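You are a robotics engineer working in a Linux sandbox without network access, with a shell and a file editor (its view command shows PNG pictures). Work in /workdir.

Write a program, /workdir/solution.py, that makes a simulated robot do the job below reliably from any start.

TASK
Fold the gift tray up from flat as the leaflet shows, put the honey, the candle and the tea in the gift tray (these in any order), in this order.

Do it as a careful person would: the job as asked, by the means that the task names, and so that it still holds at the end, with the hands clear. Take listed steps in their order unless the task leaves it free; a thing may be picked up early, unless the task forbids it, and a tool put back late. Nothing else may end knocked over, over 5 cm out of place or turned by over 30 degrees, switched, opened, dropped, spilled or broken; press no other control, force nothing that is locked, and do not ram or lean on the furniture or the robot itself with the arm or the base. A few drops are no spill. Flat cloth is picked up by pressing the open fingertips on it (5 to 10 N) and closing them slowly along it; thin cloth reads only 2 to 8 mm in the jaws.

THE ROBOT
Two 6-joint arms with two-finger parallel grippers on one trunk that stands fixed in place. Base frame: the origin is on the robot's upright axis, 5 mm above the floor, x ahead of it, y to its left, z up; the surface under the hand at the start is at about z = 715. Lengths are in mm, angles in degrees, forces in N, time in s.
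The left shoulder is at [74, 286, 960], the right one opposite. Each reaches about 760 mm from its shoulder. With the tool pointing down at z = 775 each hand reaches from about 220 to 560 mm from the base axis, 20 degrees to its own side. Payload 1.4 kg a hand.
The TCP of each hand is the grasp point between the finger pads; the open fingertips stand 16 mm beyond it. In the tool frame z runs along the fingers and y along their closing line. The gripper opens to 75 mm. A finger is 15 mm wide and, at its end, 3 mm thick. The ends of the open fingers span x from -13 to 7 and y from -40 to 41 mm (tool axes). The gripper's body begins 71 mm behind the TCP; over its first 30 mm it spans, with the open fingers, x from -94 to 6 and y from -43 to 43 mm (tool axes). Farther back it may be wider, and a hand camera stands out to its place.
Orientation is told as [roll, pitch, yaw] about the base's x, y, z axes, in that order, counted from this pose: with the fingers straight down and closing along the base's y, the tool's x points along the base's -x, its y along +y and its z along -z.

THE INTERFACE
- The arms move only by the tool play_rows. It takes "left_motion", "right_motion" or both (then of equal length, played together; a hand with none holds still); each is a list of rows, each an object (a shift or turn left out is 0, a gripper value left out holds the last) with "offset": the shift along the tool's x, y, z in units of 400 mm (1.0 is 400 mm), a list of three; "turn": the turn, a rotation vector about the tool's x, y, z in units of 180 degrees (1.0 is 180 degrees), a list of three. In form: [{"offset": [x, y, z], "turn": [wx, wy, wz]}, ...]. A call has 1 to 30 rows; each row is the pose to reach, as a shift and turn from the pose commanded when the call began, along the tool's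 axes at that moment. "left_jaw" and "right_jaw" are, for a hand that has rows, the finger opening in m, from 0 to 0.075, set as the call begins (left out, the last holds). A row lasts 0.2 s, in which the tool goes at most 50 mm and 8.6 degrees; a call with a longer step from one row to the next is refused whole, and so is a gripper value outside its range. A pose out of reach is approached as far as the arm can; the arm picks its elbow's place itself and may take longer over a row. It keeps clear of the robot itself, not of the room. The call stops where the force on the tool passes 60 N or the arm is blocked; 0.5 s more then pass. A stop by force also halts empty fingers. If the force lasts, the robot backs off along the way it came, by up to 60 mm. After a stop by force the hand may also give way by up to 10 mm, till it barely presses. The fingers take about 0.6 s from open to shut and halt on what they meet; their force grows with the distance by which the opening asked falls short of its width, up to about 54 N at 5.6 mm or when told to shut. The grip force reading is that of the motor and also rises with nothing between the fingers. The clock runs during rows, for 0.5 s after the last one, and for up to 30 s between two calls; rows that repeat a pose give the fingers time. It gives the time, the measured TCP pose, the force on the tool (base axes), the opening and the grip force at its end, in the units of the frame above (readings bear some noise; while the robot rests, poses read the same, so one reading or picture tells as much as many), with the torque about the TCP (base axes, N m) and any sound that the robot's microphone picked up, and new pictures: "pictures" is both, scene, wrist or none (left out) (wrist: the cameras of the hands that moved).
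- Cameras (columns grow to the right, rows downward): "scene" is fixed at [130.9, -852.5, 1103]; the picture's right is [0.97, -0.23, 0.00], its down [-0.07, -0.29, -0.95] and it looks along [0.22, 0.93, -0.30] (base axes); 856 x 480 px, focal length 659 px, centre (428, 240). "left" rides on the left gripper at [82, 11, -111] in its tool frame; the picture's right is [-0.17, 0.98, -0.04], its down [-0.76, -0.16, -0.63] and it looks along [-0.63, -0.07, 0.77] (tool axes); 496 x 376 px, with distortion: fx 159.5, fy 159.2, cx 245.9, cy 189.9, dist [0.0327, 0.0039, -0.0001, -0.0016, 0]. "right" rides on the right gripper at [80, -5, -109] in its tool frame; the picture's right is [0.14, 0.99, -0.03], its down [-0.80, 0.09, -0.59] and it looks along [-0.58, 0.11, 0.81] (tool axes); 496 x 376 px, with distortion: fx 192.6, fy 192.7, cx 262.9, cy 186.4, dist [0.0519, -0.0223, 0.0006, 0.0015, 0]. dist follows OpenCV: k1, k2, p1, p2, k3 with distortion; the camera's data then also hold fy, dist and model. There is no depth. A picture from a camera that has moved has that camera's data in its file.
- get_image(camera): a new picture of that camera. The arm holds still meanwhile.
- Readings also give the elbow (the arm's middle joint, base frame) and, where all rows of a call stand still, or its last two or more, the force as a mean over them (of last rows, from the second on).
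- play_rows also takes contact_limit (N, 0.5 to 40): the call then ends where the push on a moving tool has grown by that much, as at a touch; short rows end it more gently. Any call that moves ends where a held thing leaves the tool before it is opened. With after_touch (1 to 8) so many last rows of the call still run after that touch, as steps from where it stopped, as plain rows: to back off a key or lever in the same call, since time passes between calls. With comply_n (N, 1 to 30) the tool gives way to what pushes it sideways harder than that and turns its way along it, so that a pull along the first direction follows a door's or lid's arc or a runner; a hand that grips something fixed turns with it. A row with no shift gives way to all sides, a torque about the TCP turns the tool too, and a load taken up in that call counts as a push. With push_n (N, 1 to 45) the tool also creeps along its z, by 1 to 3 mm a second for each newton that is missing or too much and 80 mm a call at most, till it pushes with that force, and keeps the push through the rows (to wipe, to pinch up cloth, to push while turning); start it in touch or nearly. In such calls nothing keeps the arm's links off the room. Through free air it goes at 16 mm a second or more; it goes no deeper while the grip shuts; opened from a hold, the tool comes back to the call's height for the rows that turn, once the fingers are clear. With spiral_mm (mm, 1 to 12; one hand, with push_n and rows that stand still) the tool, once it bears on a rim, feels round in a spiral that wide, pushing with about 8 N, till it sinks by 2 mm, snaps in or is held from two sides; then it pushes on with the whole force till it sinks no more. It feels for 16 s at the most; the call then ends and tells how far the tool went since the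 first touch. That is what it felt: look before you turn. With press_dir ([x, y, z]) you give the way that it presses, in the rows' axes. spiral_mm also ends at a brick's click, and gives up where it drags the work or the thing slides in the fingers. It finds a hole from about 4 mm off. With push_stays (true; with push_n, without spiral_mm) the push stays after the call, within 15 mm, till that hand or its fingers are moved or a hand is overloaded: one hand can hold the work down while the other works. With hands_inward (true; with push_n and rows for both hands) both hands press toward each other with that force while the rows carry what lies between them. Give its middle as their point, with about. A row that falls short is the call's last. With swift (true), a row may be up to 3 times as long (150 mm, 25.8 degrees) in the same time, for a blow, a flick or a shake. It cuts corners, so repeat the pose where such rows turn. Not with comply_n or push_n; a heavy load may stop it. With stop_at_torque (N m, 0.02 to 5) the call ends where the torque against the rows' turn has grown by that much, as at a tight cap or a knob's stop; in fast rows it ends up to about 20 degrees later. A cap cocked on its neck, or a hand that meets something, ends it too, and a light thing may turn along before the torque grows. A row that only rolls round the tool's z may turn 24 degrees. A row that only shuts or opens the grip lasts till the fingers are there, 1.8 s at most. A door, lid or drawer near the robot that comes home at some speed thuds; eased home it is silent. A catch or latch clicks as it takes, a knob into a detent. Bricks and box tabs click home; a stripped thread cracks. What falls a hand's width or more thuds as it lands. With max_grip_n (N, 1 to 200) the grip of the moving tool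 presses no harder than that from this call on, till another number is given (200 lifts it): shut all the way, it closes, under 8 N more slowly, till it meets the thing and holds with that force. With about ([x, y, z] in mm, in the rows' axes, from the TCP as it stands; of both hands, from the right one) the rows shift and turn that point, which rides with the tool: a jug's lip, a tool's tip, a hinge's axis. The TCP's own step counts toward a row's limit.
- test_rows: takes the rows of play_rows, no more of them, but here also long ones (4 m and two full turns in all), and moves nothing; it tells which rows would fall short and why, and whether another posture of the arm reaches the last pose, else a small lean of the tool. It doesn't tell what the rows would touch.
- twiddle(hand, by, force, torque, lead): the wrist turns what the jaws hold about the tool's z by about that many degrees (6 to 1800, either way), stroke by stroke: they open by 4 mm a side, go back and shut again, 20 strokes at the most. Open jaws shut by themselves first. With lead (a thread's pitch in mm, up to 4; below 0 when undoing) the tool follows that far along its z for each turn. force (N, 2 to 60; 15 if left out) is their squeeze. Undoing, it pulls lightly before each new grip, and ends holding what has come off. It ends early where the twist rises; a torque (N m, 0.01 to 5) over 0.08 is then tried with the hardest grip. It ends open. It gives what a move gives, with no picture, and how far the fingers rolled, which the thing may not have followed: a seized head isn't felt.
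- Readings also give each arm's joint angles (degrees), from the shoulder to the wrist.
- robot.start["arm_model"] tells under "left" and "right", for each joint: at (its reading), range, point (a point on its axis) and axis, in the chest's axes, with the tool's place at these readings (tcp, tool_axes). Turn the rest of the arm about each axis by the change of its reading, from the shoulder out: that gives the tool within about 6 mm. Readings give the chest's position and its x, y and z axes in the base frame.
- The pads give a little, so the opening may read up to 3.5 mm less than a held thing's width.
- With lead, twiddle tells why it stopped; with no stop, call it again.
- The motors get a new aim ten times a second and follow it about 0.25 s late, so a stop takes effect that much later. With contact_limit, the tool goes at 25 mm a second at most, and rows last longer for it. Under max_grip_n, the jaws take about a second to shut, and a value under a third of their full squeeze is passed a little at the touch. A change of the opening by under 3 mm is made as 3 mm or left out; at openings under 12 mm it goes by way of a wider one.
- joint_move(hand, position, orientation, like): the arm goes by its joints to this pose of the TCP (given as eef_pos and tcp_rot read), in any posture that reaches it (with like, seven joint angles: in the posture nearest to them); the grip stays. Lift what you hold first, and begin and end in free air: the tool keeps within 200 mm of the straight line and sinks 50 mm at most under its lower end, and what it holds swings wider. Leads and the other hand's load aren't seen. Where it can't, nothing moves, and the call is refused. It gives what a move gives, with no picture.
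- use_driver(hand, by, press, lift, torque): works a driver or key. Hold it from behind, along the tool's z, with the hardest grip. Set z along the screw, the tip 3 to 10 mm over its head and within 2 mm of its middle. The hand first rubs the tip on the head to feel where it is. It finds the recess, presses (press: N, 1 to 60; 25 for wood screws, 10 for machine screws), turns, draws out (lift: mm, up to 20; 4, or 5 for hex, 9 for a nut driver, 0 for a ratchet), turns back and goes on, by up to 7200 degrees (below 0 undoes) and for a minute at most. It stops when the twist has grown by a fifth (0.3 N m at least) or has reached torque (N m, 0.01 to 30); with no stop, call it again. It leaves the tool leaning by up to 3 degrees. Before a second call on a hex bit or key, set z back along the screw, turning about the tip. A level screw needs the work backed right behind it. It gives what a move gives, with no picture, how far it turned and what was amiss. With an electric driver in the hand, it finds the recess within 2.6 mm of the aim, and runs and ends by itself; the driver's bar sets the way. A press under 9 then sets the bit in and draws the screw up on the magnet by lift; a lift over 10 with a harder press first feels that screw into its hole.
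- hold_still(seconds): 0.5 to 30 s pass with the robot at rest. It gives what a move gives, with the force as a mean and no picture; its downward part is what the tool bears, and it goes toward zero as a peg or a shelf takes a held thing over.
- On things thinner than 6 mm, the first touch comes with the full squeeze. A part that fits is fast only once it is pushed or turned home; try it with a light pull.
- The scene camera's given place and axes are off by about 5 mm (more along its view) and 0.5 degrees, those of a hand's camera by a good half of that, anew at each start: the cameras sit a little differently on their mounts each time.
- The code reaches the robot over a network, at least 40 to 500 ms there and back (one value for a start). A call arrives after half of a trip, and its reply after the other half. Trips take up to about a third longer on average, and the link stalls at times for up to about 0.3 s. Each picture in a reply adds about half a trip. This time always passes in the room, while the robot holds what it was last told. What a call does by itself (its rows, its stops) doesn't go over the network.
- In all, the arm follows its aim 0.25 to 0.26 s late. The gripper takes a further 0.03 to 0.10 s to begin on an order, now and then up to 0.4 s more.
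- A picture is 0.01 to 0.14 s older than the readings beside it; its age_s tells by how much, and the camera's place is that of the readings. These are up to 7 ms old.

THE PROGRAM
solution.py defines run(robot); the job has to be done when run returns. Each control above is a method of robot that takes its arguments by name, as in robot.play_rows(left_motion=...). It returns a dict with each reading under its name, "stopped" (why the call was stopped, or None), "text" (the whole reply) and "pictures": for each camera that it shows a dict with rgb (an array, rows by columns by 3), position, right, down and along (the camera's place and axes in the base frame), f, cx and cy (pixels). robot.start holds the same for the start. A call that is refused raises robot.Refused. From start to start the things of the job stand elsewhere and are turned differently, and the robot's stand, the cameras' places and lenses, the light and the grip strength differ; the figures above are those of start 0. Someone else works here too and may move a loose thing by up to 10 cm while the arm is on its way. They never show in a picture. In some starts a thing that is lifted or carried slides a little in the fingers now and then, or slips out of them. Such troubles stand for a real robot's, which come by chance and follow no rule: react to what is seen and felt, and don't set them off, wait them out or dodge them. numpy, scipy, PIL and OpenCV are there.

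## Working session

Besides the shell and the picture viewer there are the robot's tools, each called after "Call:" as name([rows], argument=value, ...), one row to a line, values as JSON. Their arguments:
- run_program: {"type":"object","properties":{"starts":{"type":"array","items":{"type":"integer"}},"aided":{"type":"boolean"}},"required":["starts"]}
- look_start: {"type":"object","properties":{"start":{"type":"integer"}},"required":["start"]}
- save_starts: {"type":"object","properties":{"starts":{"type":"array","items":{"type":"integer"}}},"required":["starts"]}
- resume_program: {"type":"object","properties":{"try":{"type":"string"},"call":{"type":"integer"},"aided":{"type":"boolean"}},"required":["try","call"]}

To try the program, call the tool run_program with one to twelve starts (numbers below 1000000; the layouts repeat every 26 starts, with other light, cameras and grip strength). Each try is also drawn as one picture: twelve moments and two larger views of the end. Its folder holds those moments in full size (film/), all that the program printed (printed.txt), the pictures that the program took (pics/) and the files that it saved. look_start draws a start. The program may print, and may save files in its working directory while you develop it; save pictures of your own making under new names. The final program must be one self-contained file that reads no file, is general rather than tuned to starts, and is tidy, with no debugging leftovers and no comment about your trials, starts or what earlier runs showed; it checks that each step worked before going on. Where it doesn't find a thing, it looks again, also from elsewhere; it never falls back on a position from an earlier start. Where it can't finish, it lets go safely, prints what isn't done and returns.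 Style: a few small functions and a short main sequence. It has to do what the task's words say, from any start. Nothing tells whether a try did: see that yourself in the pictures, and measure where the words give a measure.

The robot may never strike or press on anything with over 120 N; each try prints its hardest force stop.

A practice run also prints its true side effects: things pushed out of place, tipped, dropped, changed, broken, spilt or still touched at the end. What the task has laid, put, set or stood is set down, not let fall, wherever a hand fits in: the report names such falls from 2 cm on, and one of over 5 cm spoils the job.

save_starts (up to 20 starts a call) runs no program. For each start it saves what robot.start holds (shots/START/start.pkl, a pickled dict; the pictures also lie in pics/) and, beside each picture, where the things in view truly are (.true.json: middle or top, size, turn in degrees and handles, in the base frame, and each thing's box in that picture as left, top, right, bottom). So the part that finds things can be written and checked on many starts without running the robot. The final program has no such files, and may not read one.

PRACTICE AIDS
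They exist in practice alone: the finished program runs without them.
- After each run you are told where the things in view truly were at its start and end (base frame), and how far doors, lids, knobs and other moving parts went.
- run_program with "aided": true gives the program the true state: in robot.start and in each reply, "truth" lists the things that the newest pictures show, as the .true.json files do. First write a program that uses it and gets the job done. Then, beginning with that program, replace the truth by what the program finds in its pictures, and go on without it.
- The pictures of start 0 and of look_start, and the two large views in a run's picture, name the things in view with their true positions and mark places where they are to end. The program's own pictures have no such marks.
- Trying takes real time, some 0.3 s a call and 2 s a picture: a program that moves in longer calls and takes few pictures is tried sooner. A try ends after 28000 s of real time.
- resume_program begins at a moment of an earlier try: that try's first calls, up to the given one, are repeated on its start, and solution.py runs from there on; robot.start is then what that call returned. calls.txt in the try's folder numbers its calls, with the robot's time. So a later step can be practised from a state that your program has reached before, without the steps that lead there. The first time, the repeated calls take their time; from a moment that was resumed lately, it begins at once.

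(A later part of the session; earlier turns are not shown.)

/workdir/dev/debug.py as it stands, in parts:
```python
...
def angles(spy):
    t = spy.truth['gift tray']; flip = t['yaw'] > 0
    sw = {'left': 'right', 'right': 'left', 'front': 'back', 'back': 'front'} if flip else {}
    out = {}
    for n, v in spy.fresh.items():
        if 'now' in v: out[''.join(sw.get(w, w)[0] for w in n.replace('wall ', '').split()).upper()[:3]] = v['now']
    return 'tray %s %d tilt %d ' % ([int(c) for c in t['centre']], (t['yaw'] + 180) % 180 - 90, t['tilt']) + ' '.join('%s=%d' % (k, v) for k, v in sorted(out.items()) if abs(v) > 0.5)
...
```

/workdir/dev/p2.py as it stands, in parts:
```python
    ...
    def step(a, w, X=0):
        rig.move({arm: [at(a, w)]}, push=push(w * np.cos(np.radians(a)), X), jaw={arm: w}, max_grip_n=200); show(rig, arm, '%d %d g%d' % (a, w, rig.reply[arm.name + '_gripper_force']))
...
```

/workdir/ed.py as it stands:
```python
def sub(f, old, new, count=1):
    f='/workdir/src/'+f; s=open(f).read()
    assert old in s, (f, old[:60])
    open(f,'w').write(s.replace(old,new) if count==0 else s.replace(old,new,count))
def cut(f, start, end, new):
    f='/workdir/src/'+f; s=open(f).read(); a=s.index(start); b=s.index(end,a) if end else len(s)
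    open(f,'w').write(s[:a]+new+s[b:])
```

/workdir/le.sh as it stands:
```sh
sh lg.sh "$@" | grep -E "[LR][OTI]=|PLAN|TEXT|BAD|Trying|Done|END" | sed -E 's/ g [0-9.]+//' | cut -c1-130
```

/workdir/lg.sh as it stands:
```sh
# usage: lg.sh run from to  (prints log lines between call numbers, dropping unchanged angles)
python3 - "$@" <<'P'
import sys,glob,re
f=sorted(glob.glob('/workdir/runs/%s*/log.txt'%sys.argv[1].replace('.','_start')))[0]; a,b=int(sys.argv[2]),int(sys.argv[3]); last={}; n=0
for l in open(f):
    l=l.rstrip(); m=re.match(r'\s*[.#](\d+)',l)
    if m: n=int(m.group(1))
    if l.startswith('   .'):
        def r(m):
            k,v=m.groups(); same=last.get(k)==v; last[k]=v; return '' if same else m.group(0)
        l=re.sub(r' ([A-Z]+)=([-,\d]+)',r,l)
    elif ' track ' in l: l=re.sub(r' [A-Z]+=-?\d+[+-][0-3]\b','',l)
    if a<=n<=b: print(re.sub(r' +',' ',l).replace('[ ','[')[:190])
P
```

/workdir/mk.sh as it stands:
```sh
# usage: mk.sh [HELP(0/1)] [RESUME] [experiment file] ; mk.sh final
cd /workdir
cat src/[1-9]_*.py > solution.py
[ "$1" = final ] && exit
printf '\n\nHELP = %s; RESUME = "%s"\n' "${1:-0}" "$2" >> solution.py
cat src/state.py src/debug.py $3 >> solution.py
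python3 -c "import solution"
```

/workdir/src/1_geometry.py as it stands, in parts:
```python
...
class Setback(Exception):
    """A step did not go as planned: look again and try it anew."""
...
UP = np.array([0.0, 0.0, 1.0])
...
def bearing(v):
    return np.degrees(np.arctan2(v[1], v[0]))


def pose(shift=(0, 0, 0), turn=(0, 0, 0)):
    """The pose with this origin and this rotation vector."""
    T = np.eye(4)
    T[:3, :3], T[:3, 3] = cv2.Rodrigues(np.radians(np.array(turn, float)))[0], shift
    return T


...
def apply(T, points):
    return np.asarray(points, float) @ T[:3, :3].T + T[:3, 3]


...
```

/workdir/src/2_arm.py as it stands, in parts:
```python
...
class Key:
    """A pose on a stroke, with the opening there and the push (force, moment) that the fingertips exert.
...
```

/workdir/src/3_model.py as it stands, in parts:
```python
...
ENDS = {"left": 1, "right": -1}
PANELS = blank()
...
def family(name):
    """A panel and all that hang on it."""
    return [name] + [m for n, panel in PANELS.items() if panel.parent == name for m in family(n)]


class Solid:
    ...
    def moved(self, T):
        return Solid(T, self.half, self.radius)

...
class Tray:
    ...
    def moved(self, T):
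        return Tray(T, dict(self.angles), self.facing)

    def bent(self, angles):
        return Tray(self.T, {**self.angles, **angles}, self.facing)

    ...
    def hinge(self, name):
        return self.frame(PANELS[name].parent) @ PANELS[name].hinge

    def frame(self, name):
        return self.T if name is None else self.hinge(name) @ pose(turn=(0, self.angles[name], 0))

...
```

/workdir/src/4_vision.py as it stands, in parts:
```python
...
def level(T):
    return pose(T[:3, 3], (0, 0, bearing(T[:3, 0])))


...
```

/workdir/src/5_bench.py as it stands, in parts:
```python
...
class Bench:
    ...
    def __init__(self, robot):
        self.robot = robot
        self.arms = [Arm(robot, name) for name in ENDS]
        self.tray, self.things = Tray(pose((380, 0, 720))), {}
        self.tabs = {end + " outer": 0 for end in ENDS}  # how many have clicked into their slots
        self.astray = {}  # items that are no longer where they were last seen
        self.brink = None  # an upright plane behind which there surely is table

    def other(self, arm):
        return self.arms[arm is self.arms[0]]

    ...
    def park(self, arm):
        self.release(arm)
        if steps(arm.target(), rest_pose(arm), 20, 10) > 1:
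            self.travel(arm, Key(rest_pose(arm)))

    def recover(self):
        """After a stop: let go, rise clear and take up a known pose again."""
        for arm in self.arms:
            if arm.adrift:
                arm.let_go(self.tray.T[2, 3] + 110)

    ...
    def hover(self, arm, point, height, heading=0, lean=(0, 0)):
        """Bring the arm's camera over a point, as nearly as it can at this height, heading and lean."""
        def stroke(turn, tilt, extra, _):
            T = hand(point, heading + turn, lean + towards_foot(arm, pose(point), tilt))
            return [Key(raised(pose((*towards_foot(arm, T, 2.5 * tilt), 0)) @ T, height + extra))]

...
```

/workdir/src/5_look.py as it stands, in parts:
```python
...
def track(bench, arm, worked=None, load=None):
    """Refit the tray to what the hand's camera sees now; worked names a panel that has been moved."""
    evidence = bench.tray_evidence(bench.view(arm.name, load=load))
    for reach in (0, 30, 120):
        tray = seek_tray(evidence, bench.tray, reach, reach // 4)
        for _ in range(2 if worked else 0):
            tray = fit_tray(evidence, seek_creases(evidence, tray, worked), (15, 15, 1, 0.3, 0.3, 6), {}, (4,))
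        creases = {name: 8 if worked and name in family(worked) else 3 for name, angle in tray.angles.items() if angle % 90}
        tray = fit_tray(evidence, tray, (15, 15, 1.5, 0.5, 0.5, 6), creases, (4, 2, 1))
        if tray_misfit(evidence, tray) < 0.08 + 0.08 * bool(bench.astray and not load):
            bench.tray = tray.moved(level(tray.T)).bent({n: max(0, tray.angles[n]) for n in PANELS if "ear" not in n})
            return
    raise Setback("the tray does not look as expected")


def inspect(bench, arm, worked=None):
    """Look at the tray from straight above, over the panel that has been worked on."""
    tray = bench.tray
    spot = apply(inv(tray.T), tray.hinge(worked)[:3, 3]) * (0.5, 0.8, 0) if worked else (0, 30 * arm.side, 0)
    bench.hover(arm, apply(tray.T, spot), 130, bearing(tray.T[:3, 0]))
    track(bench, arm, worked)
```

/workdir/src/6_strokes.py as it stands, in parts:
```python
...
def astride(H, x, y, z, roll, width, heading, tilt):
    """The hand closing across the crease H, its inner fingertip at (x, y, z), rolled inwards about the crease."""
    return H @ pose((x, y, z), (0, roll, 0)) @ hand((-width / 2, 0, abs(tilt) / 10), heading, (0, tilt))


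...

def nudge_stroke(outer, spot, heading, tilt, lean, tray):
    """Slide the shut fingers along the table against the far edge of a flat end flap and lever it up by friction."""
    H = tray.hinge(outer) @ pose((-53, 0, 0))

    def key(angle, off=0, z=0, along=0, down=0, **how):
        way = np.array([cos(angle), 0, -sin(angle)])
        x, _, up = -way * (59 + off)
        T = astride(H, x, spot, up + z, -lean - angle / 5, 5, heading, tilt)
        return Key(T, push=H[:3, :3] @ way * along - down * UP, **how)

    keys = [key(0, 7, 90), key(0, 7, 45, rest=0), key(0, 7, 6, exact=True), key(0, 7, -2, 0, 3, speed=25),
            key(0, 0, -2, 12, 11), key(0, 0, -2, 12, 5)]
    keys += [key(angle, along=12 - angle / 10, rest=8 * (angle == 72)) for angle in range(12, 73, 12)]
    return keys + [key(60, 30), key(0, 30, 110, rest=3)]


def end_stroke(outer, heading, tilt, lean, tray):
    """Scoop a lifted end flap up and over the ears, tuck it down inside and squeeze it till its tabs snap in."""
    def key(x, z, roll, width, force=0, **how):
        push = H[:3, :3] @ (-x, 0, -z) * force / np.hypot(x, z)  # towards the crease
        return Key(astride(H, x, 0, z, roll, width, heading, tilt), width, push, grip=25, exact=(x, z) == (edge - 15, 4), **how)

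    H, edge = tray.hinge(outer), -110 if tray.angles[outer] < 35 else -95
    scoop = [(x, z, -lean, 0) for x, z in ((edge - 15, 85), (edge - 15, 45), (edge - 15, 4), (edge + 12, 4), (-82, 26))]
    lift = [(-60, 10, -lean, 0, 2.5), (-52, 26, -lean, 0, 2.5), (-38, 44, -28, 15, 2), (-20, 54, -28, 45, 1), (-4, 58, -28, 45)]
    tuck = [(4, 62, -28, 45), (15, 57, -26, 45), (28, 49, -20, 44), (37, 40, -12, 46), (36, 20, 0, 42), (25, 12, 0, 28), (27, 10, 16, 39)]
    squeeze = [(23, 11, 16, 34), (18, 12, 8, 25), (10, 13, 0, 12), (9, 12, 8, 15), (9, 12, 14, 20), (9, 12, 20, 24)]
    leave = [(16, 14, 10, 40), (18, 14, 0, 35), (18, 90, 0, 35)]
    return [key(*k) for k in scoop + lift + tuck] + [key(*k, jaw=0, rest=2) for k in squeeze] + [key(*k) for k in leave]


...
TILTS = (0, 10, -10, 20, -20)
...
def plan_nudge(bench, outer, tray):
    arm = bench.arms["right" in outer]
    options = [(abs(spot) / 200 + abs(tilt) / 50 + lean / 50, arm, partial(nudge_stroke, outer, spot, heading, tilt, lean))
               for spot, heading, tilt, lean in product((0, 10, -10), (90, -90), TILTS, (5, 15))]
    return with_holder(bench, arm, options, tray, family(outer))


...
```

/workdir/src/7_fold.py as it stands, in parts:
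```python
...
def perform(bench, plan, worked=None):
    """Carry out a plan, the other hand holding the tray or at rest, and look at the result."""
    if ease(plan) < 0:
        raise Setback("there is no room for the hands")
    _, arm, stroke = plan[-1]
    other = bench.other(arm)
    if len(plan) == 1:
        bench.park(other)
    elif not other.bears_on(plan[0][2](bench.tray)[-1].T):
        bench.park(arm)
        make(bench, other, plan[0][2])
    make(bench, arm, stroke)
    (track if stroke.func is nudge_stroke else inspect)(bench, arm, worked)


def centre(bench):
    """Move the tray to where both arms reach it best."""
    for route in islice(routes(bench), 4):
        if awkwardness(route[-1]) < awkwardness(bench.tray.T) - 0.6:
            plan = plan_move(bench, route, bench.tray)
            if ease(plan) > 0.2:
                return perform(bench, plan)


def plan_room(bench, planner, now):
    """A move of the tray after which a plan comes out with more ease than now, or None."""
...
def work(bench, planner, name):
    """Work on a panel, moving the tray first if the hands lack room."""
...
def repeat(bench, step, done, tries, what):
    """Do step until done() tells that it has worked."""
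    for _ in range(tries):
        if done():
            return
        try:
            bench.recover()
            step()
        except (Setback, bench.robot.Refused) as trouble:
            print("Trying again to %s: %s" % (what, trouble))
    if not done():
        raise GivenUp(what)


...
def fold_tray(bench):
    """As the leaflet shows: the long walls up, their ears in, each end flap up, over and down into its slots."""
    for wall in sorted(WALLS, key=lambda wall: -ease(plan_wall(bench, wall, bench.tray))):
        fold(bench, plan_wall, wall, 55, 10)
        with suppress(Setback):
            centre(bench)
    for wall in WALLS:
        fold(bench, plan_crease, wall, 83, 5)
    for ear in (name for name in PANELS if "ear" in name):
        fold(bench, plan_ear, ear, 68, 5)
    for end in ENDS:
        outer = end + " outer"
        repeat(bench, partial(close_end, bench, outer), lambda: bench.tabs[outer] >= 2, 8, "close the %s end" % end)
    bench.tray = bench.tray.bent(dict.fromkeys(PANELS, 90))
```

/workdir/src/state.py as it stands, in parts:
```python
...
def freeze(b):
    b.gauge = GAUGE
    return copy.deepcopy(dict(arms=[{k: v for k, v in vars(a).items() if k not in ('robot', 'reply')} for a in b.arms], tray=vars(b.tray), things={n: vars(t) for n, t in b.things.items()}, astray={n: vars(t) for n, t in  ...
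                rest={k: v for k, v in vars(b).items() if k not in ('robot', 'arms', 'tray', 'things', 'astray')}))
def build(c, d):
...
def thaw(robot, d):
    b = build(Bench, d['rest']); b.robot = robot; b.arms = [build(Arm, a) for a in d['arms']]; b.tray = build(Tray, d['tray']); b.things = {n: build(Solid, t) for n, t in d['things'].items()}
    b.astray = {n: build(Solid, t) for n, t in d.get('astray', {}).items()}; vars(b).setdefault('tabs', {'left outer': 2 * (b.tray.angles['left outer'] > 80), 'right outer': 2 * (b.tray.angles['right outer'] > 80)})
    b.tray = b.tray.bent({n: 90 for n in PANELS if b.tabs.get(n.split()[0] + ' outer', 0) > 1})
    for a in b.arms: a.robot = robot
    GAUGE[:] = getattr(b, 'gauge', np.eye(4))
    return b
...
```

```bash
cd /workdir && cat ed.py && python3 - <<'E'
from ed import *
cut('6_strokes.py','def nudge_stroke','def end_stroke','''def nudge_stroke(outer, spot, heading, tilt, roll, tray):
    """Slide the shut fingers along the table against the far edge of a flat end flap and curl it up by friction."""
    H, flat = tray.hinge(outer), tray.bent(dict.fromkeys(family(outer), 0))

    def at(a, off=0, z=0):
        E = flat.bent(dict(zip(family(outer), a * np.array([0.2, 0.4, 0.4])))).frame(family(outer)[-1])
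        edge = apply(inv(H) @ E, (-52.2 - off, 0, 0))
        return astride(H, edge[0], spot, edge[2] + z, min(roll, 24 - a / 2.5), 5, heading, tilt)

    keys = [Key(at(0, 7, 90)), Key(at(0, 7, 45), rest=0), Key(at(0, 7, 6), exact=True),
            Key(at(0, 7, -2), push=-3 * UP, speed=25), Key(at(0, 0, -2), push=H[:3, :3] @ (10, 0, -3), rest=2)]
    keys += [Key(at(a), push=(H @ pose(turn=(0, a, 0)))[:3, :3] @ (8, 0, 0.8 + a / 30), rest=7 * (a == 84), speed=40)
             for a in range(12, 85, 12)]
    return keys + [Key(at(84, 25)), Key(at(0, 30, 110), rest=3)]


''')
sub('6_strokes.py','''abs(spot) / 200 + abs(tilt) / 50 + lean / 50, arm, partial(nudge_stroke, outer, spot, heading, tilt, lean))
               for spot, heading, tilt, lean in product((0, 10, -10), (90, -90), TILTS, (5, 15))]''','''abs(spot) / 200 + abs(tilt) / 25 - roll / 20, arm, partial(nudge_stroke, outer, spot, heading, tilt, roll))
               for spot, heading, tilt, roll in product((0, 10, -10), (90, -90), TILTS, (8, 0))]''')
E
cat > exp.py <<'E'

def experiment(b):
    for e in ENDS: work(b, plan_nudge, e + ' outer')
E
sh mk.sh 1 057_start1/s320 exp.py
```

```text
def sub(f, old, new, count=1):
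    f='/workdir/src/'+f; s=open(f).read()
    assert old in s, (f, old[:60])
    open(f,'w').write(s.replace(old,new) if count==0 else s.replace(old,new,count))
def cut(f, start, end, new):
    f='/workdir/src/'+f; s=open(f).read(); a=s.index(start); b=s.index(end,a) if end else len(s)
    open(f,'w').write(s[:a]+new+s[b:])
```

Call:
resume_program(try="057_start1", call=320, aided=true)

```text
start 1: the program ran to its end; ended at 825 s after 50 calls; force stops 0; side effects: gift is still touched; picture: runs/061_start1/film.png
truly, at the start (base frame, mm): gift tray middle [331.0, 6.0, 728.0], turned -126.0 degrees; honey middle [536.0, 274.0, 757.0], turned 123.0 degrees; gift tray inside top [334.0, 3.0, 729.0], turned -126.0 degrees; candle middle [203.0, -351.0, 762.0], turned 82.0 degrees; tea middle [441.0, -353.0, 762.0], turned 138.0 degrees; gift tray right back ear middle [328.0, -153.0, 728.0], turned to 0.0 degrees (shut 90.0, open 0.0); gift tray front wall middle [256.0, 61.0, 728.0], turned to 0.0 degrees (shut 90.0, open 0.0); gift tray right front ear middle [180.0, -44.0, 728.0], turned to 0.0 degrees (shut 90.0, open 0.0); gift tray right outer wall middle [254.0, -99.0, 728.0], turned to 0.0 degrees (shut 90.0, open 0.0); gift tray left front ear middle [333.0, 164.0, 728.0], turned to 0.0 degrees (shut 90.0, open 0.0); gift tray left outer wall middle [408.0, 110.0, 728.0], turned to 0.0 degrees (shut 90.0, open 0.0); gift tray back wall middle [406.0, -50.0, 728.0], turned to 0.0 degrees (shut 90.0, open 0.0); gift tray right wall top middle [236.0, -123.0, 728.0], turned to 0.0 degrees (shut 90.0, open 0.0); gift tray right inner wall middle [219.0, -147.0, 728.0], turned to 0.0 degrees (shut 90.0, open 0.0); gift tray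 left wall top middle [425.0, 134.0, 728.0], turned to 0.0 degrees (shut 90.0, open 0.0); gift tray left back ear middle [481.0, 56.0, 728.0], turned to 0.0 degrees (shut 90.0, open 0.0)
truly, at the end (base frame, mm): gift tray middle [372.0, -10.0, 728.0], turned -95.0 degrees; honey middle [536.0, 274.0, 757.0], turned 123.0 degrees; gift tray inside top [376.0, -10.0, 729.0], turned -95.0 degrees; candle middle [203.0, -351.0, 762.0], turned 82.0 degrees; tea middle [441.0, -353.0, 762.0], turned 138.0 degrees; gift tray left front ear middle [342.0, 96.0, 754.0], turned to 83.7 degrees (shut 90.0, open 0.0); gift tray left back ear middle [420.0, 91.0, 756.0], turned to 82.5 degrees (shut 90.0, open 0.0); gift tray left outer wall middle [382.0, 120.0, 728.0], turned to 0.1 degrees (shut 90.0, open 0.0); gift tray front wall middle [305.0, -4.0, 754.0], turned to 88.3 degrees (shut 90.0, open 0.0); gift tray back wall middle [441.0, -15.0, 754.0], turned to 82.7 degrees (shut 90.0, open 0.0); gift tray left wall top middle [384.0, 149.0, 730.0], turned to 37.5 degrees (shut 90.0, open 0.0); gift tray left inner wall middle [386.0, 172.0, 748.0], turned to 0.9 degrees (shut 90.0, open 0.0); gift tray right inner wall middle [357.0, -192.0, 746.0], turned to -0.3 degrees (shut 90.0, open 0.0); gift tray right wall top middle [359.0, -168.0, 730.0], turned to 34.6 degrees (shut 90.0, open 0.0); gift tray right front ear middle [326.0, -109.0, 754.0], turned to 85.1 degrees (shut 90.0, open 0.0); gift tray right back ear middle [404.0, -115.0, 756.0], turned to 84.0 degrees (shut 90.0, open 0.0)
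truly, parts that move: gift tray right back ear turns from 90 (shut) to 0 (open) degrees: 0 at the start, 0 to 84.1 on the way, 84 at the end; gift tray front wall turns from 90 (shut) to 0 (open) degrees: 0 at the start, 0 to 88.3 on the way, 88.3 at the end; gift tray right front ear turns from 90 (shut) to 0 (open) degrees: 0 at the start, 0 to 85.2 on the way, 85.1 at the end; gift tray right outer wall turns from 90 (shut) to 0 (open) degrees: 0 at the start, 0 to 8.7 on the way, 8.7 at the end; gift tray left front ear turns from 90 (shut) to 0 (open) degrees: 0 at the start, 0 to 83.7 on the way, 83.7 at the end; gift tray left outer wall turns from 90 (shut) to 0 (open) degrees: 0 at the start, 0 to 6.8 on the way, 0.1 at the end; gift tray back wall turns from 90 (shut) to 0 (open) degrees: 0 at the start, 0 to 82.7 on the way, 82.7 at the end; gift tray right wall top turns from 90 (shut) to 0 (open) degrees: 0 at the start, 0 to 68.6 on the way, 34.6 at the end
END calls 370 time 824.2 cpu 7
```

```bash
cd /workdir && sh le.sh 061 0 999
```

```text
#320 t725 PLAN 1.0 r hold_stroke [] + 1.0 l nudge_stroke ['left outer', 0, 90, 0, 8]
 .343 l [-1 160 60] err [-1 -6 -13] F [4 -1 -1] w 0.0 (370,-13,-4) LO=6 LT=73 LI=12
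 .344 l [2 169 100] err [2 0 1] F [-1 0 -2] w 0.0 (370,-13,-4) LT=37
#346 track (370,-13,-4) d[3. 1.3 -0.9] 2.4 tilt0 LO=0+6 LT=37-38 LI=0+33
#346 t774 PLAN 1.0 l hold_stroke [] + 1.0 r nudge_stroke ['right outer', 0, -90, 0, 8]
#351 track (372,-12,-4) d[-0.4 0.1 -0.6] 1.3 tilt0 LO=0+6 LT=37-38 LI=0+34
#360 track (372,-12,-4) d[0.3 3. -1. ] 1.5 tilt0 LO=0+6 LT=37-38 LI=0+34
 .367 r [3 -160 63] err [3 7 -10] F [3 -1 0] w 0.0 (372,-9,-5) RO=8 RT=68 RI=12
 .368 r [1 -169 98] err [1 0 0] F [1 -1 -1] w 0.0 (372,-9,-5) RT=34
#370 track (372,-10,-5) d[0.3 0.8 -0.6] 2.2 tilt0 LO=0+6 LT=37-38 LI=0+34 RO=8-9
END calls 370 time 824.2 cpu 7
```

```bash
cd /workdir && cat src/8_pack.py
```

```text
# ---------------------------------------------------------------- packing

GRIPS = {"honey": 22, "candle": 16, "tea": 2.5}
BERTHS = [(-24, 56), (-24, -56), (24, 0)]


def pick_stroke(bench, name, heading, tilt, slack, _):
    """Take an item by its sides, a little below its top, and lift it."""
    item = bench.things[name]
    footing, height = item.footing(), np.ptp(item.corners()[:, 2])
    T = footing @ pose((0, 0, max(22, height - 22)), (0, 0, heading)) @ hand((0, 0, 0), 0, (tilt, 0)) @ pose((3, 0, 14))
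    width = np.ptp(item.corners() @ T[:3, 1])
    wide, hold = min(75, width + slack), dict(jaw=0, grip=GRIPS[name])
    return [Key(raised(T @ pose((0, 0, -45)), 40), wide), Key(T @ pose((0, 0, -45)), wide, rest=0), Key(T, wide, exact=True),
            Key(T, width, rest=6, **hold), Key(raised(T, 80), width, load=item.moved(inv(T) @ item.T), **hold)]


def put_stroke(held, spot, heading, tray):
    """Set the item of the key held down in the tray, press it lightly on the base and let go."""
    hold = inv(held.load.moved(held.T @ held.load.T).footing()) @ held.T
    T = tray.T @ pose((*spot, 3), (0, 0, heading + 90 - bearing(hold[:3, 1]))) @ hold
    width, wide, shut = held.width, min(75, held.width + 16), dict(jaw=0, grip=held.grip, load=held.load)
    return [Key(raised(T, 75), width, **shut), Key(raised(T, 40), width, rest=0, **shut),
            Key(raised(T, 16), width, exact=True, **shut), Key(raised(T, -2), width, -2 * UP, speed=25, rest=2, **shut),
            Key(raised(T, -2), wide, rest=3), Key(raised(T, 30), wide, rest=0, speed=40), Key(raised(T, 80), wide)]


def plan_pick(bench, name):
    item = bench.things[name]
    any_way = item.radius and item.T[2, 2] > 0.5
    options = []
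    for arm, heading, tilt, slack in product(bench.arms, range(0, 360, 15 if any_way else 90), (0, -15, 15, -30, -40, -50), (34, 18)):
        width = np.ptp(item.corners() @ (item.footing() @ pose(turn=(0, 0, heading)))[:3, 1])
        cost = abs(tilt) / 100 + width / 50 - slack / 80 + distance(arm.foot, item.T) / 2000
        options += [(cost, arm, partial(pick_stroke, bench, name, heading, tilt, slack))] * int(width < 62)
    return bench.choose(options, bench.tray, [name])


def plan_put(bench, arm, held):
    shifts = [(0, 0), (10, 0), (-10, 0), (0, 8), (0, -8), (0, 25), (0, -25), (48, 0), (-48, 0)]
    options = [(norm(shift) / 80, arm, partial(put_stroke, held, np.add(berth, shift), heading))
               for berth, shift, heading in product(BERTHS, shifts, range(-135, 136, 15))]
    return bench.choose(options, bench.tray)[2]


def refit(bench, view, name):
    """Refit an item to the view; if it is not where it was thought to be, it has gone astray."""
    item = bench.things.pop(name)
    fitted, error = fit_item([item_evidence(view, bench.things.values(), bench.tray)], item, False)
    if error < 0.15 and distance(item.T, fitted.T) < 18:
        bench.things[name] = fitted
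    else:
        bench.astray[name] = item


def round_up(bench):
    """Find the items that have gone astray, looking first where they were last."""
    for name, item in list(bench.astray.items()):
        arm = min(bench.arms, key=lambda arm: distance(arm.foot, item.T))
        bench.park(bench.other(arm))
        inspect(bench, arm)
        views = [bench.view(arm.name)]
        for heading, aside in ((30, 40), (-30, -40)):
            bench.hover(arm, np.r_[item.T[:2, 3] + (0, aside), bench.tray.T[2, 3]], 170, heading)
            views.append(bench.view(arm.name))
        bench.things[name] = search(bench, item, views, False)
        del bench.astray[name]


def take(bench, name):
    """Pick an item up; gives the arm and the keys that it went through."""
    clearance, arm, stroke = plan_pick(bench, name)
    if clearance < 0:
        raise Setback("there is no room to take the " + name)
    bench.park(bench.other(arm))
    bench.release(arm)
    bench.travel(arm, stroke(bench.tray)[0])
    refit(bench, bench.view(arm.name, near=bench.things[name]), name)
    if bench.astray:
        raise Setback("the %s has moved" % name)
    keys = stroke(bench.tray)
    bench.astray[name] = bench.things.pop(name)
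    arm.follow(keys)
    if arm.width < 25:
        raise Setback("the %s is not in the jaws" % name)
    return arm, keys


def carry(bench, name):
    """Take one item to the tray and see that it, and all that were there, are in it."""
    arm, pick = take(bench, name)
    held = pick[-1]
    try:
        bench.travel(arm, plan_put(bench, arm, held)(bench.tray)[0])
        track(bench, arm, load=held.load)
        put = plan_put(bench, arm, held)(bench.tray)
        bench.travel(arm, put[0])
    except Setback:
        bench.astray[name] = held.load.moved(arm.here() @ held.load.T)
        if arm.width > 25:
            bench.travel(arm, held)
            arm.follow(pick[::-1])
        raise
    arm.follow(put[1:4])
    bench.astray[name] = held.load.moved(raised(put[3].T, 2) @ held.load.T)
    arm.follow(put[4:])
    bench.things[name] = bench.astray.pop(name)
    inspect(bench, arm)
    view = bench.view(arm.name)
    for packed in [name for name in GRIPS if name not in unpacked(bench)]:
        refit(bench, view, packed)


def unpacked(bench):
    def inside(item):
        return (np.abs(apply(inv(bench.tray.T), item.T[:3, 3])[:2]) < (54, 82)).all()

    return [name for name in GRIPS if name in bench.astray or not inside(bench.things[name])]


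def pack_next(bench):
    round_up(bench)
    if unpacked(bench):
        carry(bench, max(unpacked(bench), key=lambda name: plan_pick(bench, name)[0]))


def pack(bench):
    with suppress(Setback):
        centre(bench)
    repeat(bench, partial(pack_next, bench), lambda: not unpacked(bench), 12, "put all three items in the tray")
```

```bash
cd /workdir && python3 - <<'E'
from ed import *
cut('5_look.py','def inspect',None,'''def inspect(bench, arm, worked=None):
    """Look at the tray from above, over the panel that has been worked on, and from higher up if need be."""
    tray = bench.tray
    spot = apply(inv(tray.T), tray.hinge(worked)[:3, 3]) * (0.5, 0.8, 0) if worked else (0, 30 * arm.side, 0)
    for height, turn in ((130, 0), (180, 30), (180, -30)):
        bench.hover(arm, apply(tray.T, spot), height, bearing(tray.T[:3, 0]) + turn)
        with suppress(Setback):
            return track(bench, arm, worked)
        bench.park(bench.other(arm))
    raise Setback("the tray does not look as expected")


''')
sub('5_look.py','''            bench.tray = tray.moved(level(tray.T)).bent({n: max(0, tray.angles[n]) for n in PANELS if "ear" not in n})
''','''            bench.tray = tray.moved(level(tray.T)).bent({n: max(0, tray.angles[n]) for n in PANELS if "ear" not in n})
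''')
sub('5_bench.py','''        self.brink = None''','''        self.unseen = None  # the arm and panel of a stroke whose outcome has not been looked at
        self.brink = None''')
sub('7_fold.py','''    other = bench.other(arm)
    if len(plan) == 1:''','''    other, bench.unseen = bench.other(arm), (arm, worked)
    if len(plan) == 1:''')
sub('7_fold.py','''    (track if stroke.func is nudge_stroke else inspect)(bench, arm, worked)
''','''    (track if stroke.func is nudge_stroke else inspect)(bench, arm, worked)
    bench.unseen = None


def take_stock(bench):
    """Free the hands after a stop, and see what a stroke that broke off has done."""
    bench.recover()
    if bench.unseen:
        (arm, worked), bench.unseen = bench.unseen, None
        bench.park(arm)
        bench.park(bench.other(arm))
        inspect(bench, arm, worked)
''')
cut('7_fold.py','''    for _ in range(tries):
        if done()''','''        except (Setback, bench''','''    for _ in range(tries):
        try:
            take_stock(bench)
            if done():
                return
            step()
''')
sub('7_fold.py','>= 2, 8, "close','>= 2, 12, "close')
E
sh mk.sh 0
```

```text
(no output)
```

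Call:
run_program(starts=[0,2,3,4], aided=true)

```text
start 0: the program ran to its end; ended at 105 s after 46 calls; force stops 0; side effects: none; picture: runs/062_start0/film.png
truly, at the start (base frame, mm): gift tray middle [276.0, -35.0, 717.0], turned -84.0 degrees; honey middle [377.0, 306.0, 744.0], turned 10.0 degrees; gift tray inside top [280.0, -34.0, 718.0], turned -84.0 degrees; candle middle [443.0, -270.0, 750.0], turned 9.0 degrees; tea middle [383.0, -327.0, 751.0], turned 41.0 degrees; gift tray right inner wall middle [295.0, -223.0, 717.0], turned to 0.0 degrees (shut 90.0, open 0.0); gift tray right wall top middle [292.0, -194.0, 717.0], turned to 0.0 degrees (shut 90.0, open 0.0); gift tray left outer wall middle [263.0, 95.0, 717.0], turned to 0.0 degrees (shut 90.0, open 0.0); gift tray left wall top middle [260.0, 124.0, 717.0], turned to 0.0 degrees (shut 90.0, open 0.0); gift tray right outer wall middle [289.0, -164.0, 717.0], turned to 0.0 degrees (shut 90.0, open 0.0); gift tray left inner wall middle [257.0, 154.0, 717.0], turned to 0.0 degrees (shut 90.0, open 0.0); gift tray left front ear middle [172.0, 85.0, 717.0], turned to 0.0 degrees (shut 90.0, open 0.0); gift tray left back ear middle [355.0, 103.0, 717.0], turned to 0.0 degrees (shut 90.0, open 0.0); gift tray right back ear middle [381.0, -154.0, 717.0], turned to 0.0 degrees (shut 90.0, open 0.0); gift tray right front ear middle [198.0, -173.0, 717.0], turned to 0.0 degrees (shut 90.0, open 0.0); gift tray front wall middle [184.0, -44.0, 717.0], turned to 0.0 degrees (shut 90.0, open 0.0)
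truly, at the end (base frame, mm): gift tray middle [276.0, -35.0, 717.0], turned -84.0 degrees; honey middle [377.0, 306.0, 744.0], turned 10.0 degrees; gift tray inside top [280.0, -34.0, 718.0], turned -84.0 degrees; candle middle [443.0, -270.0, 750.0], turned 9.0 degrees; tea middle [383.0, -327.0, 751.0], turned 41.0 degrees; gift tray back wall middle [369.0, -25.0, 717.0], turned to 0.0 degrees (shut 90.0, open 0.0); gift tray right back ear middle [381.0, -154.0, 717.0], turned to 0.0 degrees (shut 90.0, open 0.0); gift tray left back ear middle [355.0, 103.0, 717.0], turned to 0.0 degrees (shut 90.0, open 0.0); gift tray right outer wall middle [289.0, -164.0, 717.0], turned to 0.0 degrees (shut 90.0, open 0.0); gift tray left outer wall middle [263.0, 95.0, 717.0], turned to 0.0 degrees (shut 90.0, open 0.0); gift tray front wall middle [184.0, -44.0, 717.0], turned to 0.0 degrees (shut 90.0, open 0.0); gift tray right wall top middle [292.0, -194.0, 717.0], turned to 0.0 degrees (shut 90.0, open 0.0); gift tray left wall top middle [260.0, 124.0, 717.0], turned to 0.0 degrees (shut 90.0, open 0.0); gift tray right inner wall middle [295.0, -223.0, 717.0], turned to 0.0 degrees (shut 90.0, open 0.0); gift tray left inner wall middle [257.0, 154.0, 717.0], turned to 0.0 degrees (shut 90.0, open 0.0); gift tray right front ear middle [198.0, -173.0, 717.0], turned to 0.0 degrees (shut 90.0, open 0.0)
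truly, parts that move: gift tray right inner wall turns from 90 (shut) to 0 (open) degrees: 0 at the start, 0 to 0 on the way, 0 at the end; gift tray right wall top turns from 90 (shut) to 0 (open) degrees: 0 at the start, 0 to 0 on the way, 0 at the end; gift tray left outer wall turns from 90 (shut) to 0 (open) degrees: 0 at the start, 0 to 0 on the way, 0 at the end; gift tray left wall top turns from 90 (shut) to 0 (open) degrees: 0 at the start, 0 to 0 on the way, 0 at the end; gift tray right outer wall turns from 90 (shut) to 0 (open) degrees: 0 at the start, 0 to 0 on the way, 0 at the end; gift tray left inner wall turns from 90 (shut) to 0 (open) degrees: 0 at the start, 0 to 0 on the way, 0 at the end; gift tray left front ear turns from 90 (shut) to 0 (open) degrees: 0 at the start, 0 to 0 on the way, 0 at the end; gift tray left back ear turns from 90 (shut) to 0 (open) degrees: 0 at the start, 0 to 0 on the way, 0 at the end
TypeError: Spy.__getattr__.<locals>.call() takes 0 positional arguments but 1 was given
END calls 46 time 104.2 cpu 22

start 2: the program ran to its end; ended at 97 s after 45 calls; force stops 0; side effects: none; picture: runs/062_start2/film.png
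truly, at the start (base frame, mm): gift tray middle [343.0, -14.0, 728.0], turned -92.0 degrees; honey middle [445.0, 285.0, 755.0], turned 118.0 degrees; gift tray inside top [347.0, -14.0, 729.0], turned -92.0 degrees; candle middle [506.0, -313.0, 760.0], turned -24.0 degrees; tea middle [322.0, -303.0, 766.0], turned -93.0 degrees; gift tray front wall middle [250.0, -11.0, 728.0], turned to 0.0 degrees (shut 90.0, open 0.0); gift tray left front ear middle [255.0, 118.0, 728.0], turned to 0.0 degrees (shut 90.0, open 0.0); gift tray left outer wall middle [347.0, 116.0, 728.0], turned to 0.0 degrees (shut 90.0, open 0.0); gift tray left wall top middle [347.0, 146.0, 728.0], turned to 0.0 degrees (shut 90.0, open 0.0); gift tray left inner wall middle [348.0, 175.0, 728.0], turned to 0.0 degrees (shut 90.0, open 0.0); gift tray right inner wall middle [338.0, -203.0, 728.0], turned to 0.0 degrees (shut 90.0, open 0.0); gift tray right wall top middle [339.0, -174.0, 728.0], turned to 0.0 degrees (shut 90.0, open 0.0); gift tray back wall middle [436.0, -17.0, 728.0], turned to 0.0 degrees (shut 90.0, open 0.0); gift tray left back ear middle [438.0, 113.0, 728.0], turned to 0.0 degrees (shut 90.0, open 0.0); gift tray right outer wall middle [339.0, -144.0, 728.0], turned to 0.0 degrees (shut 90.0, open 0.0); gift tray right front ear middle [248.0, -141.0, 728.0], turned to 0.0 degrees (shut 90.0, open 0.0)
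truly, at the end (base frame, mm): gift tray middle [343.0, -14.0, 728.0], turned -92.0 degrees; honey middle [445.0, 285.0, 755.0], turned 118.0 degrees; gift tray inside top [347.0, -14.0, 729.0], turned -92.0 degrees; candle middle [506.0, -313.0, 760.0], turned -24.0 degrees; tea middle [322.0, -303.0, 766.0], turned -93.0 degrees; gift tray back wall middle [436.0, -17.0, 728.0], turned to 0.0 degrees (shut 90.0, open 0.0); gift tray right back ear middle [431.0, -146.0, 728.0], turned to 0.0 degrees (shut 90.0, open 0.0); gift tray left back ear middle [438.0, 113.0, 728.0], turned to 0.0 degrees (shut 90.0, open 0.0); gift tray right outer wall middle [339.0, -144.0, 728.0], turned to 0.0 degrees (shut 90.0, open 0.0); gift tray left outer wall middle [347.0, 116.0, 728.0], turned to 0.0 degrees (shut 90.0, open 0.0); leaflet middle [624.0, 22.0, 846.0], turned -85.0 degrees; gift tray front wall middle [250.0, -11.0, 728.0], turned to 0.0 degrees (shut 90.0, open 0.0); gift tray right wall top middle [339.0, -174.0, 728.0], turned to 0.0 degrees (shut 90.0, open 0.0); gift tray left wall top middle [347.0, 146.0, 728.0], turned to 0.0 degrees (shut 90.0, open 0.0); gift tray right inner wall middle [338.0, -203.0, 728.0], turned to 0.0 degrees (shut 90.0, open 0.0); gift tray left inner wall middle [348.0, 175.0, 728.0], turned to 0.0 degrees (shut 90.0, open 0.0)
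truly, parts that move: gift tray front wall turns from 90 (shut) to 0 (open) degrees: 0 at the start, 0 to 0 on the way, 0 at the end; gift tray left front ear turns from 90 (shut) to 0 (open) degrees: 0 at the start, 0 to 0 on the way, 0 at the end; gift tray left outer wall turns from 90 (shut) to 0 (open) degrees: 0 at the start, 0 to 0 on the way, 0 at the end; gift tray left wall top turns from 90 (shut) to 0 (open) degrees: 0 at the start, 0 to 0 on the way, 0 at the end; gift tray left inner wall turns from 90 (shut) to 0 (open) degrees: 0 at the start, 0 to 0 on the way, 0 at the end; gift tray right inner wall turns from 90 (shut) to 0 (open) degrees: 0 at the start, 0 to 0 on the way, 0 at the end; gift tray right wall top turns from 90 (shut) to 0 (open) degrees: 0 at the start, 0 to 0 on the way, 0 at the end; gift tray back wall turns from 90 (shut) to 0 (open) degrees: 0 at the start, 0 to 0 on the way, 0 at the end
TypeError: Spy.__getattr__.<locals>.call() takes 0 positional arguments but 1 was given
END calls 45 time 96.6 cpu 22

start 3: the program ran to its end; ended at 102 s after 46 calls; force stops 0; side effects: none; picture: runs/062_start3/film.png
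truly, at the start (base frame, mm): gift tray middle [402.0, 82.0, 723.0], turned -91.0 degrees; honey middle [306.0, 379.0, 752.0], turned 153.0 degrees; gift tray inside top [406.0, 81.0, 724.0], turned -91.0 degrees; candle middle [257.0, -237.0, 755.0], turned 4.0 degrees; tea middle [458.0, -184.0, 761.0], turned -30.0 degrees; gift tray right front ear middle [309.0, -47.0, 723.0], turned to 0.0 degrees (shut 90.0, open 0.0); gift tray left front ear middle [312.0, 212.0, 723.0], turned to 0.0 degrees (shut 90.0, open 0.0); gift tray left outer wall middle [404.0, 212.0, 723.0], turned to 0.0 degrees (shut 90.0, open 0.0); gift tray right wall top middle [400.0, -78.0, 723.0], turned to 0.0 degrees (shut 90.0, open 0.0); gift tray right inner wall middle [400.0, -108.0, 723.0], turned to 0.0 degrees (shut 90.0, open 0.0); gift tray left wall top middle [405.0, 241.0, 723.0], turned to 0.0 degrees (shut 90.0, open 0.0); gift tray right outer wall middle [401.0, -48.0, 723.0], turned to 0.0 degrees (shut 90.0, open 0.0); gift tray front wall middle [309.0, 83.0, 723.0], turned to 0.0 degrees (shut 90.0, open 0.0); gift tray left inner wall middle [405.0, 271.0, 723.0], turned to 0.0 degrees (shut 90.0, open 0.0); gift tray left back ear middle [496.0, 210.0, 723.0], turned to 0.0 degrees (shut 90.0, open 0.0); gift tray back wall middle [495.0, 80.0, 723.0], turned to 0.0 degrees (shut 90.0, open 0.0)
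truly, at the end (base frame, mm): gift tray middle [402.0, 82.0, 723.0], turned -91.0 degrees; honey middle [306.0, 379.0, 752.0], turned 153.0 degrees; gift tray inside top [406.0, 81.0, 724.0], turned -91.0 degrees; candle middle [257.0, -237.0, 755.0], turned 4.0 degrees; tea middle [458.0, -184.0, 761.0], turned -30.0 degrees; gift tray back wall middle [495.0, 80.0, 723.0], turned to 0.0 degrees (shut 90.0, open 0.0); leaflet middle [645.0, 34.0, 841.0], turned -91.0 degrees; gift tray left back ear middle [496.0, 210.0, 723.0], turned to 0.0 degrees (shut 90.0, open 0.0); gift tray right back ear middle [492.0, -49.0, 723.0], turned to 0.0 degrees (shut 90.0, open 0.0); gift tray left outer wall middle [404.0, 212.0, 723.0], turned to 0.0 degrees (shut 90.0, open 0.0); gift tray right outer wall middle [401.0, -48.0, 723.0], turned to 0.0 degrees (shut 90.0, open 0.0); gift tray front wall middle [309.0, 83.0, 723.0], turned to 0.0 degrees (shut 90.0, open 0.0); gift tray left wall top middle [405.0, 241.0, 723.0], turned to 0.0 degrees (shut 90.0, open 0.0); gift tray right wall top middle [400.0, -78.0, 723.0], turned to 0.0 degrees (shut 90.0, open 0.0); gift tray left inner wall middle [405.0, 271.0, 723.0], turned to 0.0 degrees (shut 90.0, open 0.0); gift tray right inner wall middle [400.0, -108.0, 723.0], turned to 0.0 degrees (shut 90.0, open 0.0)
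truly, parts that move: gift tray right front ear turns from 90 (shut) to 0 (open) degrees: 0 at the start, 0 to 0 on the way, 0 at the end; gift tray left front ear turns from 90 (shut) to 0 (open) degrees: 0 at the start, 0 to 0 on the way, 0 at the end; gift tray left outer wall turns from 90 (shut) to 0 (open) degrees: 0 at the start, 0 to 0 on the way, 0 at the end; gift tray right wall top turns from 90 (shut) to 0 (open) degrees: 0 at the start, 0 to 0 on the way, 0 at the end; gift tray right inner wall turns from 90 (shut) to 0 (open) degrees: 0 at the start, 0 to 0 on the way, 0 at the end; gift tray left wall top turns from 90 (shut) to 0 (open) degrees: 0 at the start, 0 to 0 on the way, 0 at the end; gift tray right outer wall turns from 90 (shut) to 0 (open) degrees: 0 at the start, 0 to 0 on the way, 0 at the end; gift tray front wall turns from 90 (shut) to 0 (open) degrees: 0 at the start, 0 to 0 on the way, 0 at the end
TypeError: Spy.__getattr__.<locals>.call() takes 0 positional arguments but 1 was given
END calls 46 time 101.3 cpu 21

start 4: the program ran to its end; ended at 101 s after 46 calls; force stops 0; side effects: none; picture: runs/062_start4/film.png
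truly, at the start (base frame, mm): gift tray middle [386.0, 106.0, 720.0], turned -104.0 degrees; honey middle [508.0, 396.0, 747.0], turned -128.0 degrees; gift tray inside top [390.0, 105.0, 721.0], turned -104.0 degrees; candle middle [419.0, -276.0, 755.0], turned 114.0 degrees; tea middle [304.0, -288.0, 757.0], turned -163.0 degrees; gift tray right inner wall middle [342.0, -78.0, 720.0], turned to 0.0 degrees (shut 90.0, open 0.0); gift tray left front ear middle [327.0, 253.0, 720.0], turned to 0.0 degrees (shut 90.0, open 0.0); gift tray right wall top middle [348.0, -50.0, 720.0], turned to 0.0 degrees (shut 90.0, open 0.0); gift tray right outer wall middle [355.0, -21.0, 720.0], turned to 0.0 degrees (shut 90.0, open 0.0); gift tray left outer wall middle [416.0, 232.0, 720.0], turned to 0.0 degrees (shut 90.0, open 0.0); gift tray front wall middle [295.0, 127.0, 720.0], turned to 0.0 degrees (shut 90.0, open 0.0); gift tray left wall top middle [423.0, 261.0, 720.0], turned to 0.0 degrees (shut 90.0, open 0.0); gift tray right front ear middle [266.0, 1.0, 720.0], turned to 0.0 degrees (shut 90.0, open 0.0); gift tray left inner wall middle [430.0, 290.0, 720.0], turned to 0.0 degrees (shut 90.0, open 0.0); gift tray right back ear middle [445.0, -42.0, 720.0], turned to 0.0 degrees (shut 90.0, open 0.0); gift tray left back ear middle [505.0, 210.0, 720.0], turned to 0.0 degrees (shut 90.0, open 0.0)
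truly, at the end (base frame, mm): gift tray middle [386.0, 106.0, 720.0], turned -104.0 degrees; honey middle [508.0, 396.0, 747.0], turned -128.0 degrees; gift tray inside top [390.0, 105.0, 721.0], turned -104.0 degrees; candle middle [419.0, -276.0, 755.0], turned 114.0 degrees; tea middle [304.0, -288.0, 757.0], turned -163.0 degrees; gift tray back wall middle [476.0, 84.0, 720.0], turned to 0.0 degrees (shut 90.0, open 0.0); gift tray right back ear middle [445.0, -42.0, 720.0], turned to 0.0 degrees (shut 90.0, open 0.0); gift tray left back ear middle [505.0, 210.0, 720.0], turned to 0.0 degrees (shut 90.0, open 0.0); gift tray right outer wall middle [355.0, -21.0, 720.0], turned to 0.0 degrees (shut 90.0, open 0.0); gift tray left outer wall middle [416.0, 232.0, 720.0], turned to 0.0 degrees (shut 90.0, open 0.0); gift tray front wall middle [295.0, 127.0, 720.0], turned to 0.0 degrees (shut 90.0, open 0.0); gift tray right wall top middle [348.0, -50.0, 720.0], turned to 0.0 degrees (shut 90.0, open 0.0); gift tray left wall top middle [423.0, 261.0, 720.0], turned to 0.0 degrees (shut 90.0, open 0.0); leaflet middle [663.0, -19.0, 838.0], turned -101.0 degrees; gift tray right inner wall middle [342.0, -78.0, 720.0], turned to 0.0 degrees (shut 90.0, open 0.0); gift tray left inner wall middle [430.0, 290.0, 720.0], turned to 0.0 degrees (shut 90.0, open 0.0)
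truly, parts that move: gift tray right inner wall turns from 90 (shut) to 0 (open) degrees: 0 at the start, 0 to 0 on the way, 0 at the end; gift tray left front ear turns from 90 (shut) to 0 (open) degrees: 0 at the start, 0 to 0 on the way, 0 at the end; gift tray right wall top turns from 90 (shut) to 0 (open) degrees: 0 at the start, 0 to 0 on the way, 0 at the end; gift tray right outer wall turns from 90 (shut) to 0 (open) degrees: 0 at the start, 0 to 0 on the way, 0 at the end; gift tray left outer wall turns from 90 (shut) to 0 (open) degrees: 0 at the start, 0 to 0 on the way, 0 at the end; gift tray front wall turns from 90 (shut) to 0 (open) degrees: 0 at the start, 0 to 0 on the way, 0 at the end; gift tray left wall top turns from 90 (shut) to 0 (open) degrees: 0 at the start, 0 to 0 on the way, 0 at the end; gift tray right front ear turns from 90 (shut) to 0 (open) degrees: 0 at the start, 0 to 0 on the way, 0 at the end
TypeError: Spy.__getattr__.<locals>.call() takes 0 positional arguments but 1 was given
END calls 46 time 100.8 cpu 21
```

```bash
cd /workdir; cat ls.sh; ls runs | tail -4
```

```text
sh lg.sh "$@" | grep -v "^ \." | grep -v STEP | awk '/PLAN/{print; n=0; next} / track /{ if ($0 ~ /[A-Z]=/) print; next} {print}' | sed -E 's/ tilt0//; s/_stroke//g; s/np.float64//; s/array//' | cut -c1-140
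062_start0
062_start2
062_start3
062_start4
```

```bash
cd /workdir && python3 - <<'E'
from ed import *
sub('state.py',"'things', 'astray')}))","'things', 'astray', 'unseen')}))")
sub('state.py',"b.robot = robot; b.arms","b.robot = robot; b.unseen = None; b.arms")
E
sh mk.sh 0; grep -E "survey|honey|candle|tea " runs/062*/log.txt | cut -c10-150
```

```text
start0/log.txt:#43 survey (276,-35,6) d[-0.8  3.9  4.7] 0.5 tilt0  1
start0/log.txt:   honey (377,306,10) d[-5.9 -3.   2.5] size[0.  0.  3.1] r-0.5 yaw0 tilt0
start0/log.txt:   candle (443,-270,9) d[ 5.3 -0.2 -2.1] size[ 0.   0.  -5.2] r1.6 yaw0 tilt0
start0/log.txt:   tea (383,-327,41) d[ 8.4 -4.4  0.1] size[ 1.6  1.  -0.8] r0.0 yaw-26 tilt0
start2/log.txt:#43 survey (343,-14,-2) d[-1.6  7.8  4.4] 1.6 tilt0  1
start2/log.txt:   honey (445,285,118) d[-6.9 -0.6  1.4] size[0.  0.  2.9] r-1.0 yaw0 tilt0
start2/log.txt:   candle (506,-313,-24) d[ 6.8  2.9 -0.6] size[ 0.   0.  -2.2] r-0.3 yaw0 tilt0
start2/log.txt:   tea (322,-303,-93) d[ 8.7 -2.2  0.8] size[-1.5 -2.7  1.6] r0.0 yaw1 tilt0
start3/log.txt:#43 survey (402,82,-1) d[-7.6  2.3  0.3] 0.4 tilt0  1
start3/log.txt:   honey (306,379,153) d[ -47.1 -620.8    1.2] size[0.  0.  1.5] r-0.2 yaw0 tilt0
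start3/log.txt:   candle (257,-237,4) d[ 48.9 612.4  -1.4] size[ 0.   0.  -3.9] r1.1 yaw0 tilt0
start3/log.txt:   tea (458,-184,-30) d[ 1.5 -0.9  0.5] size[-1.6 -2.4  1. ] r0.0 yaw3 tilt0
start4/log.txt:#43 survey (386,106,-14) d[-2.1 -5.9  2.1] -0.1 tilt0  1
start4/log.txt:   honey (508,396,-128) d[ 0.3 -4.2  1.8] size[0.  0.  3.6] r-0.5 yaw0 tilt0
start4/log.txt:   candle (419,-276,114) d[-3.4  1.  -1.6] size[ 0.   0.  -3.3] r0.3 yaw0 tilt0
start4/log.txt:   tea (304,-288,-163) d[-3.4  1.6  2. ] size[-0.  -0.9  3. ] r0.0 yaw1 tilt0
```

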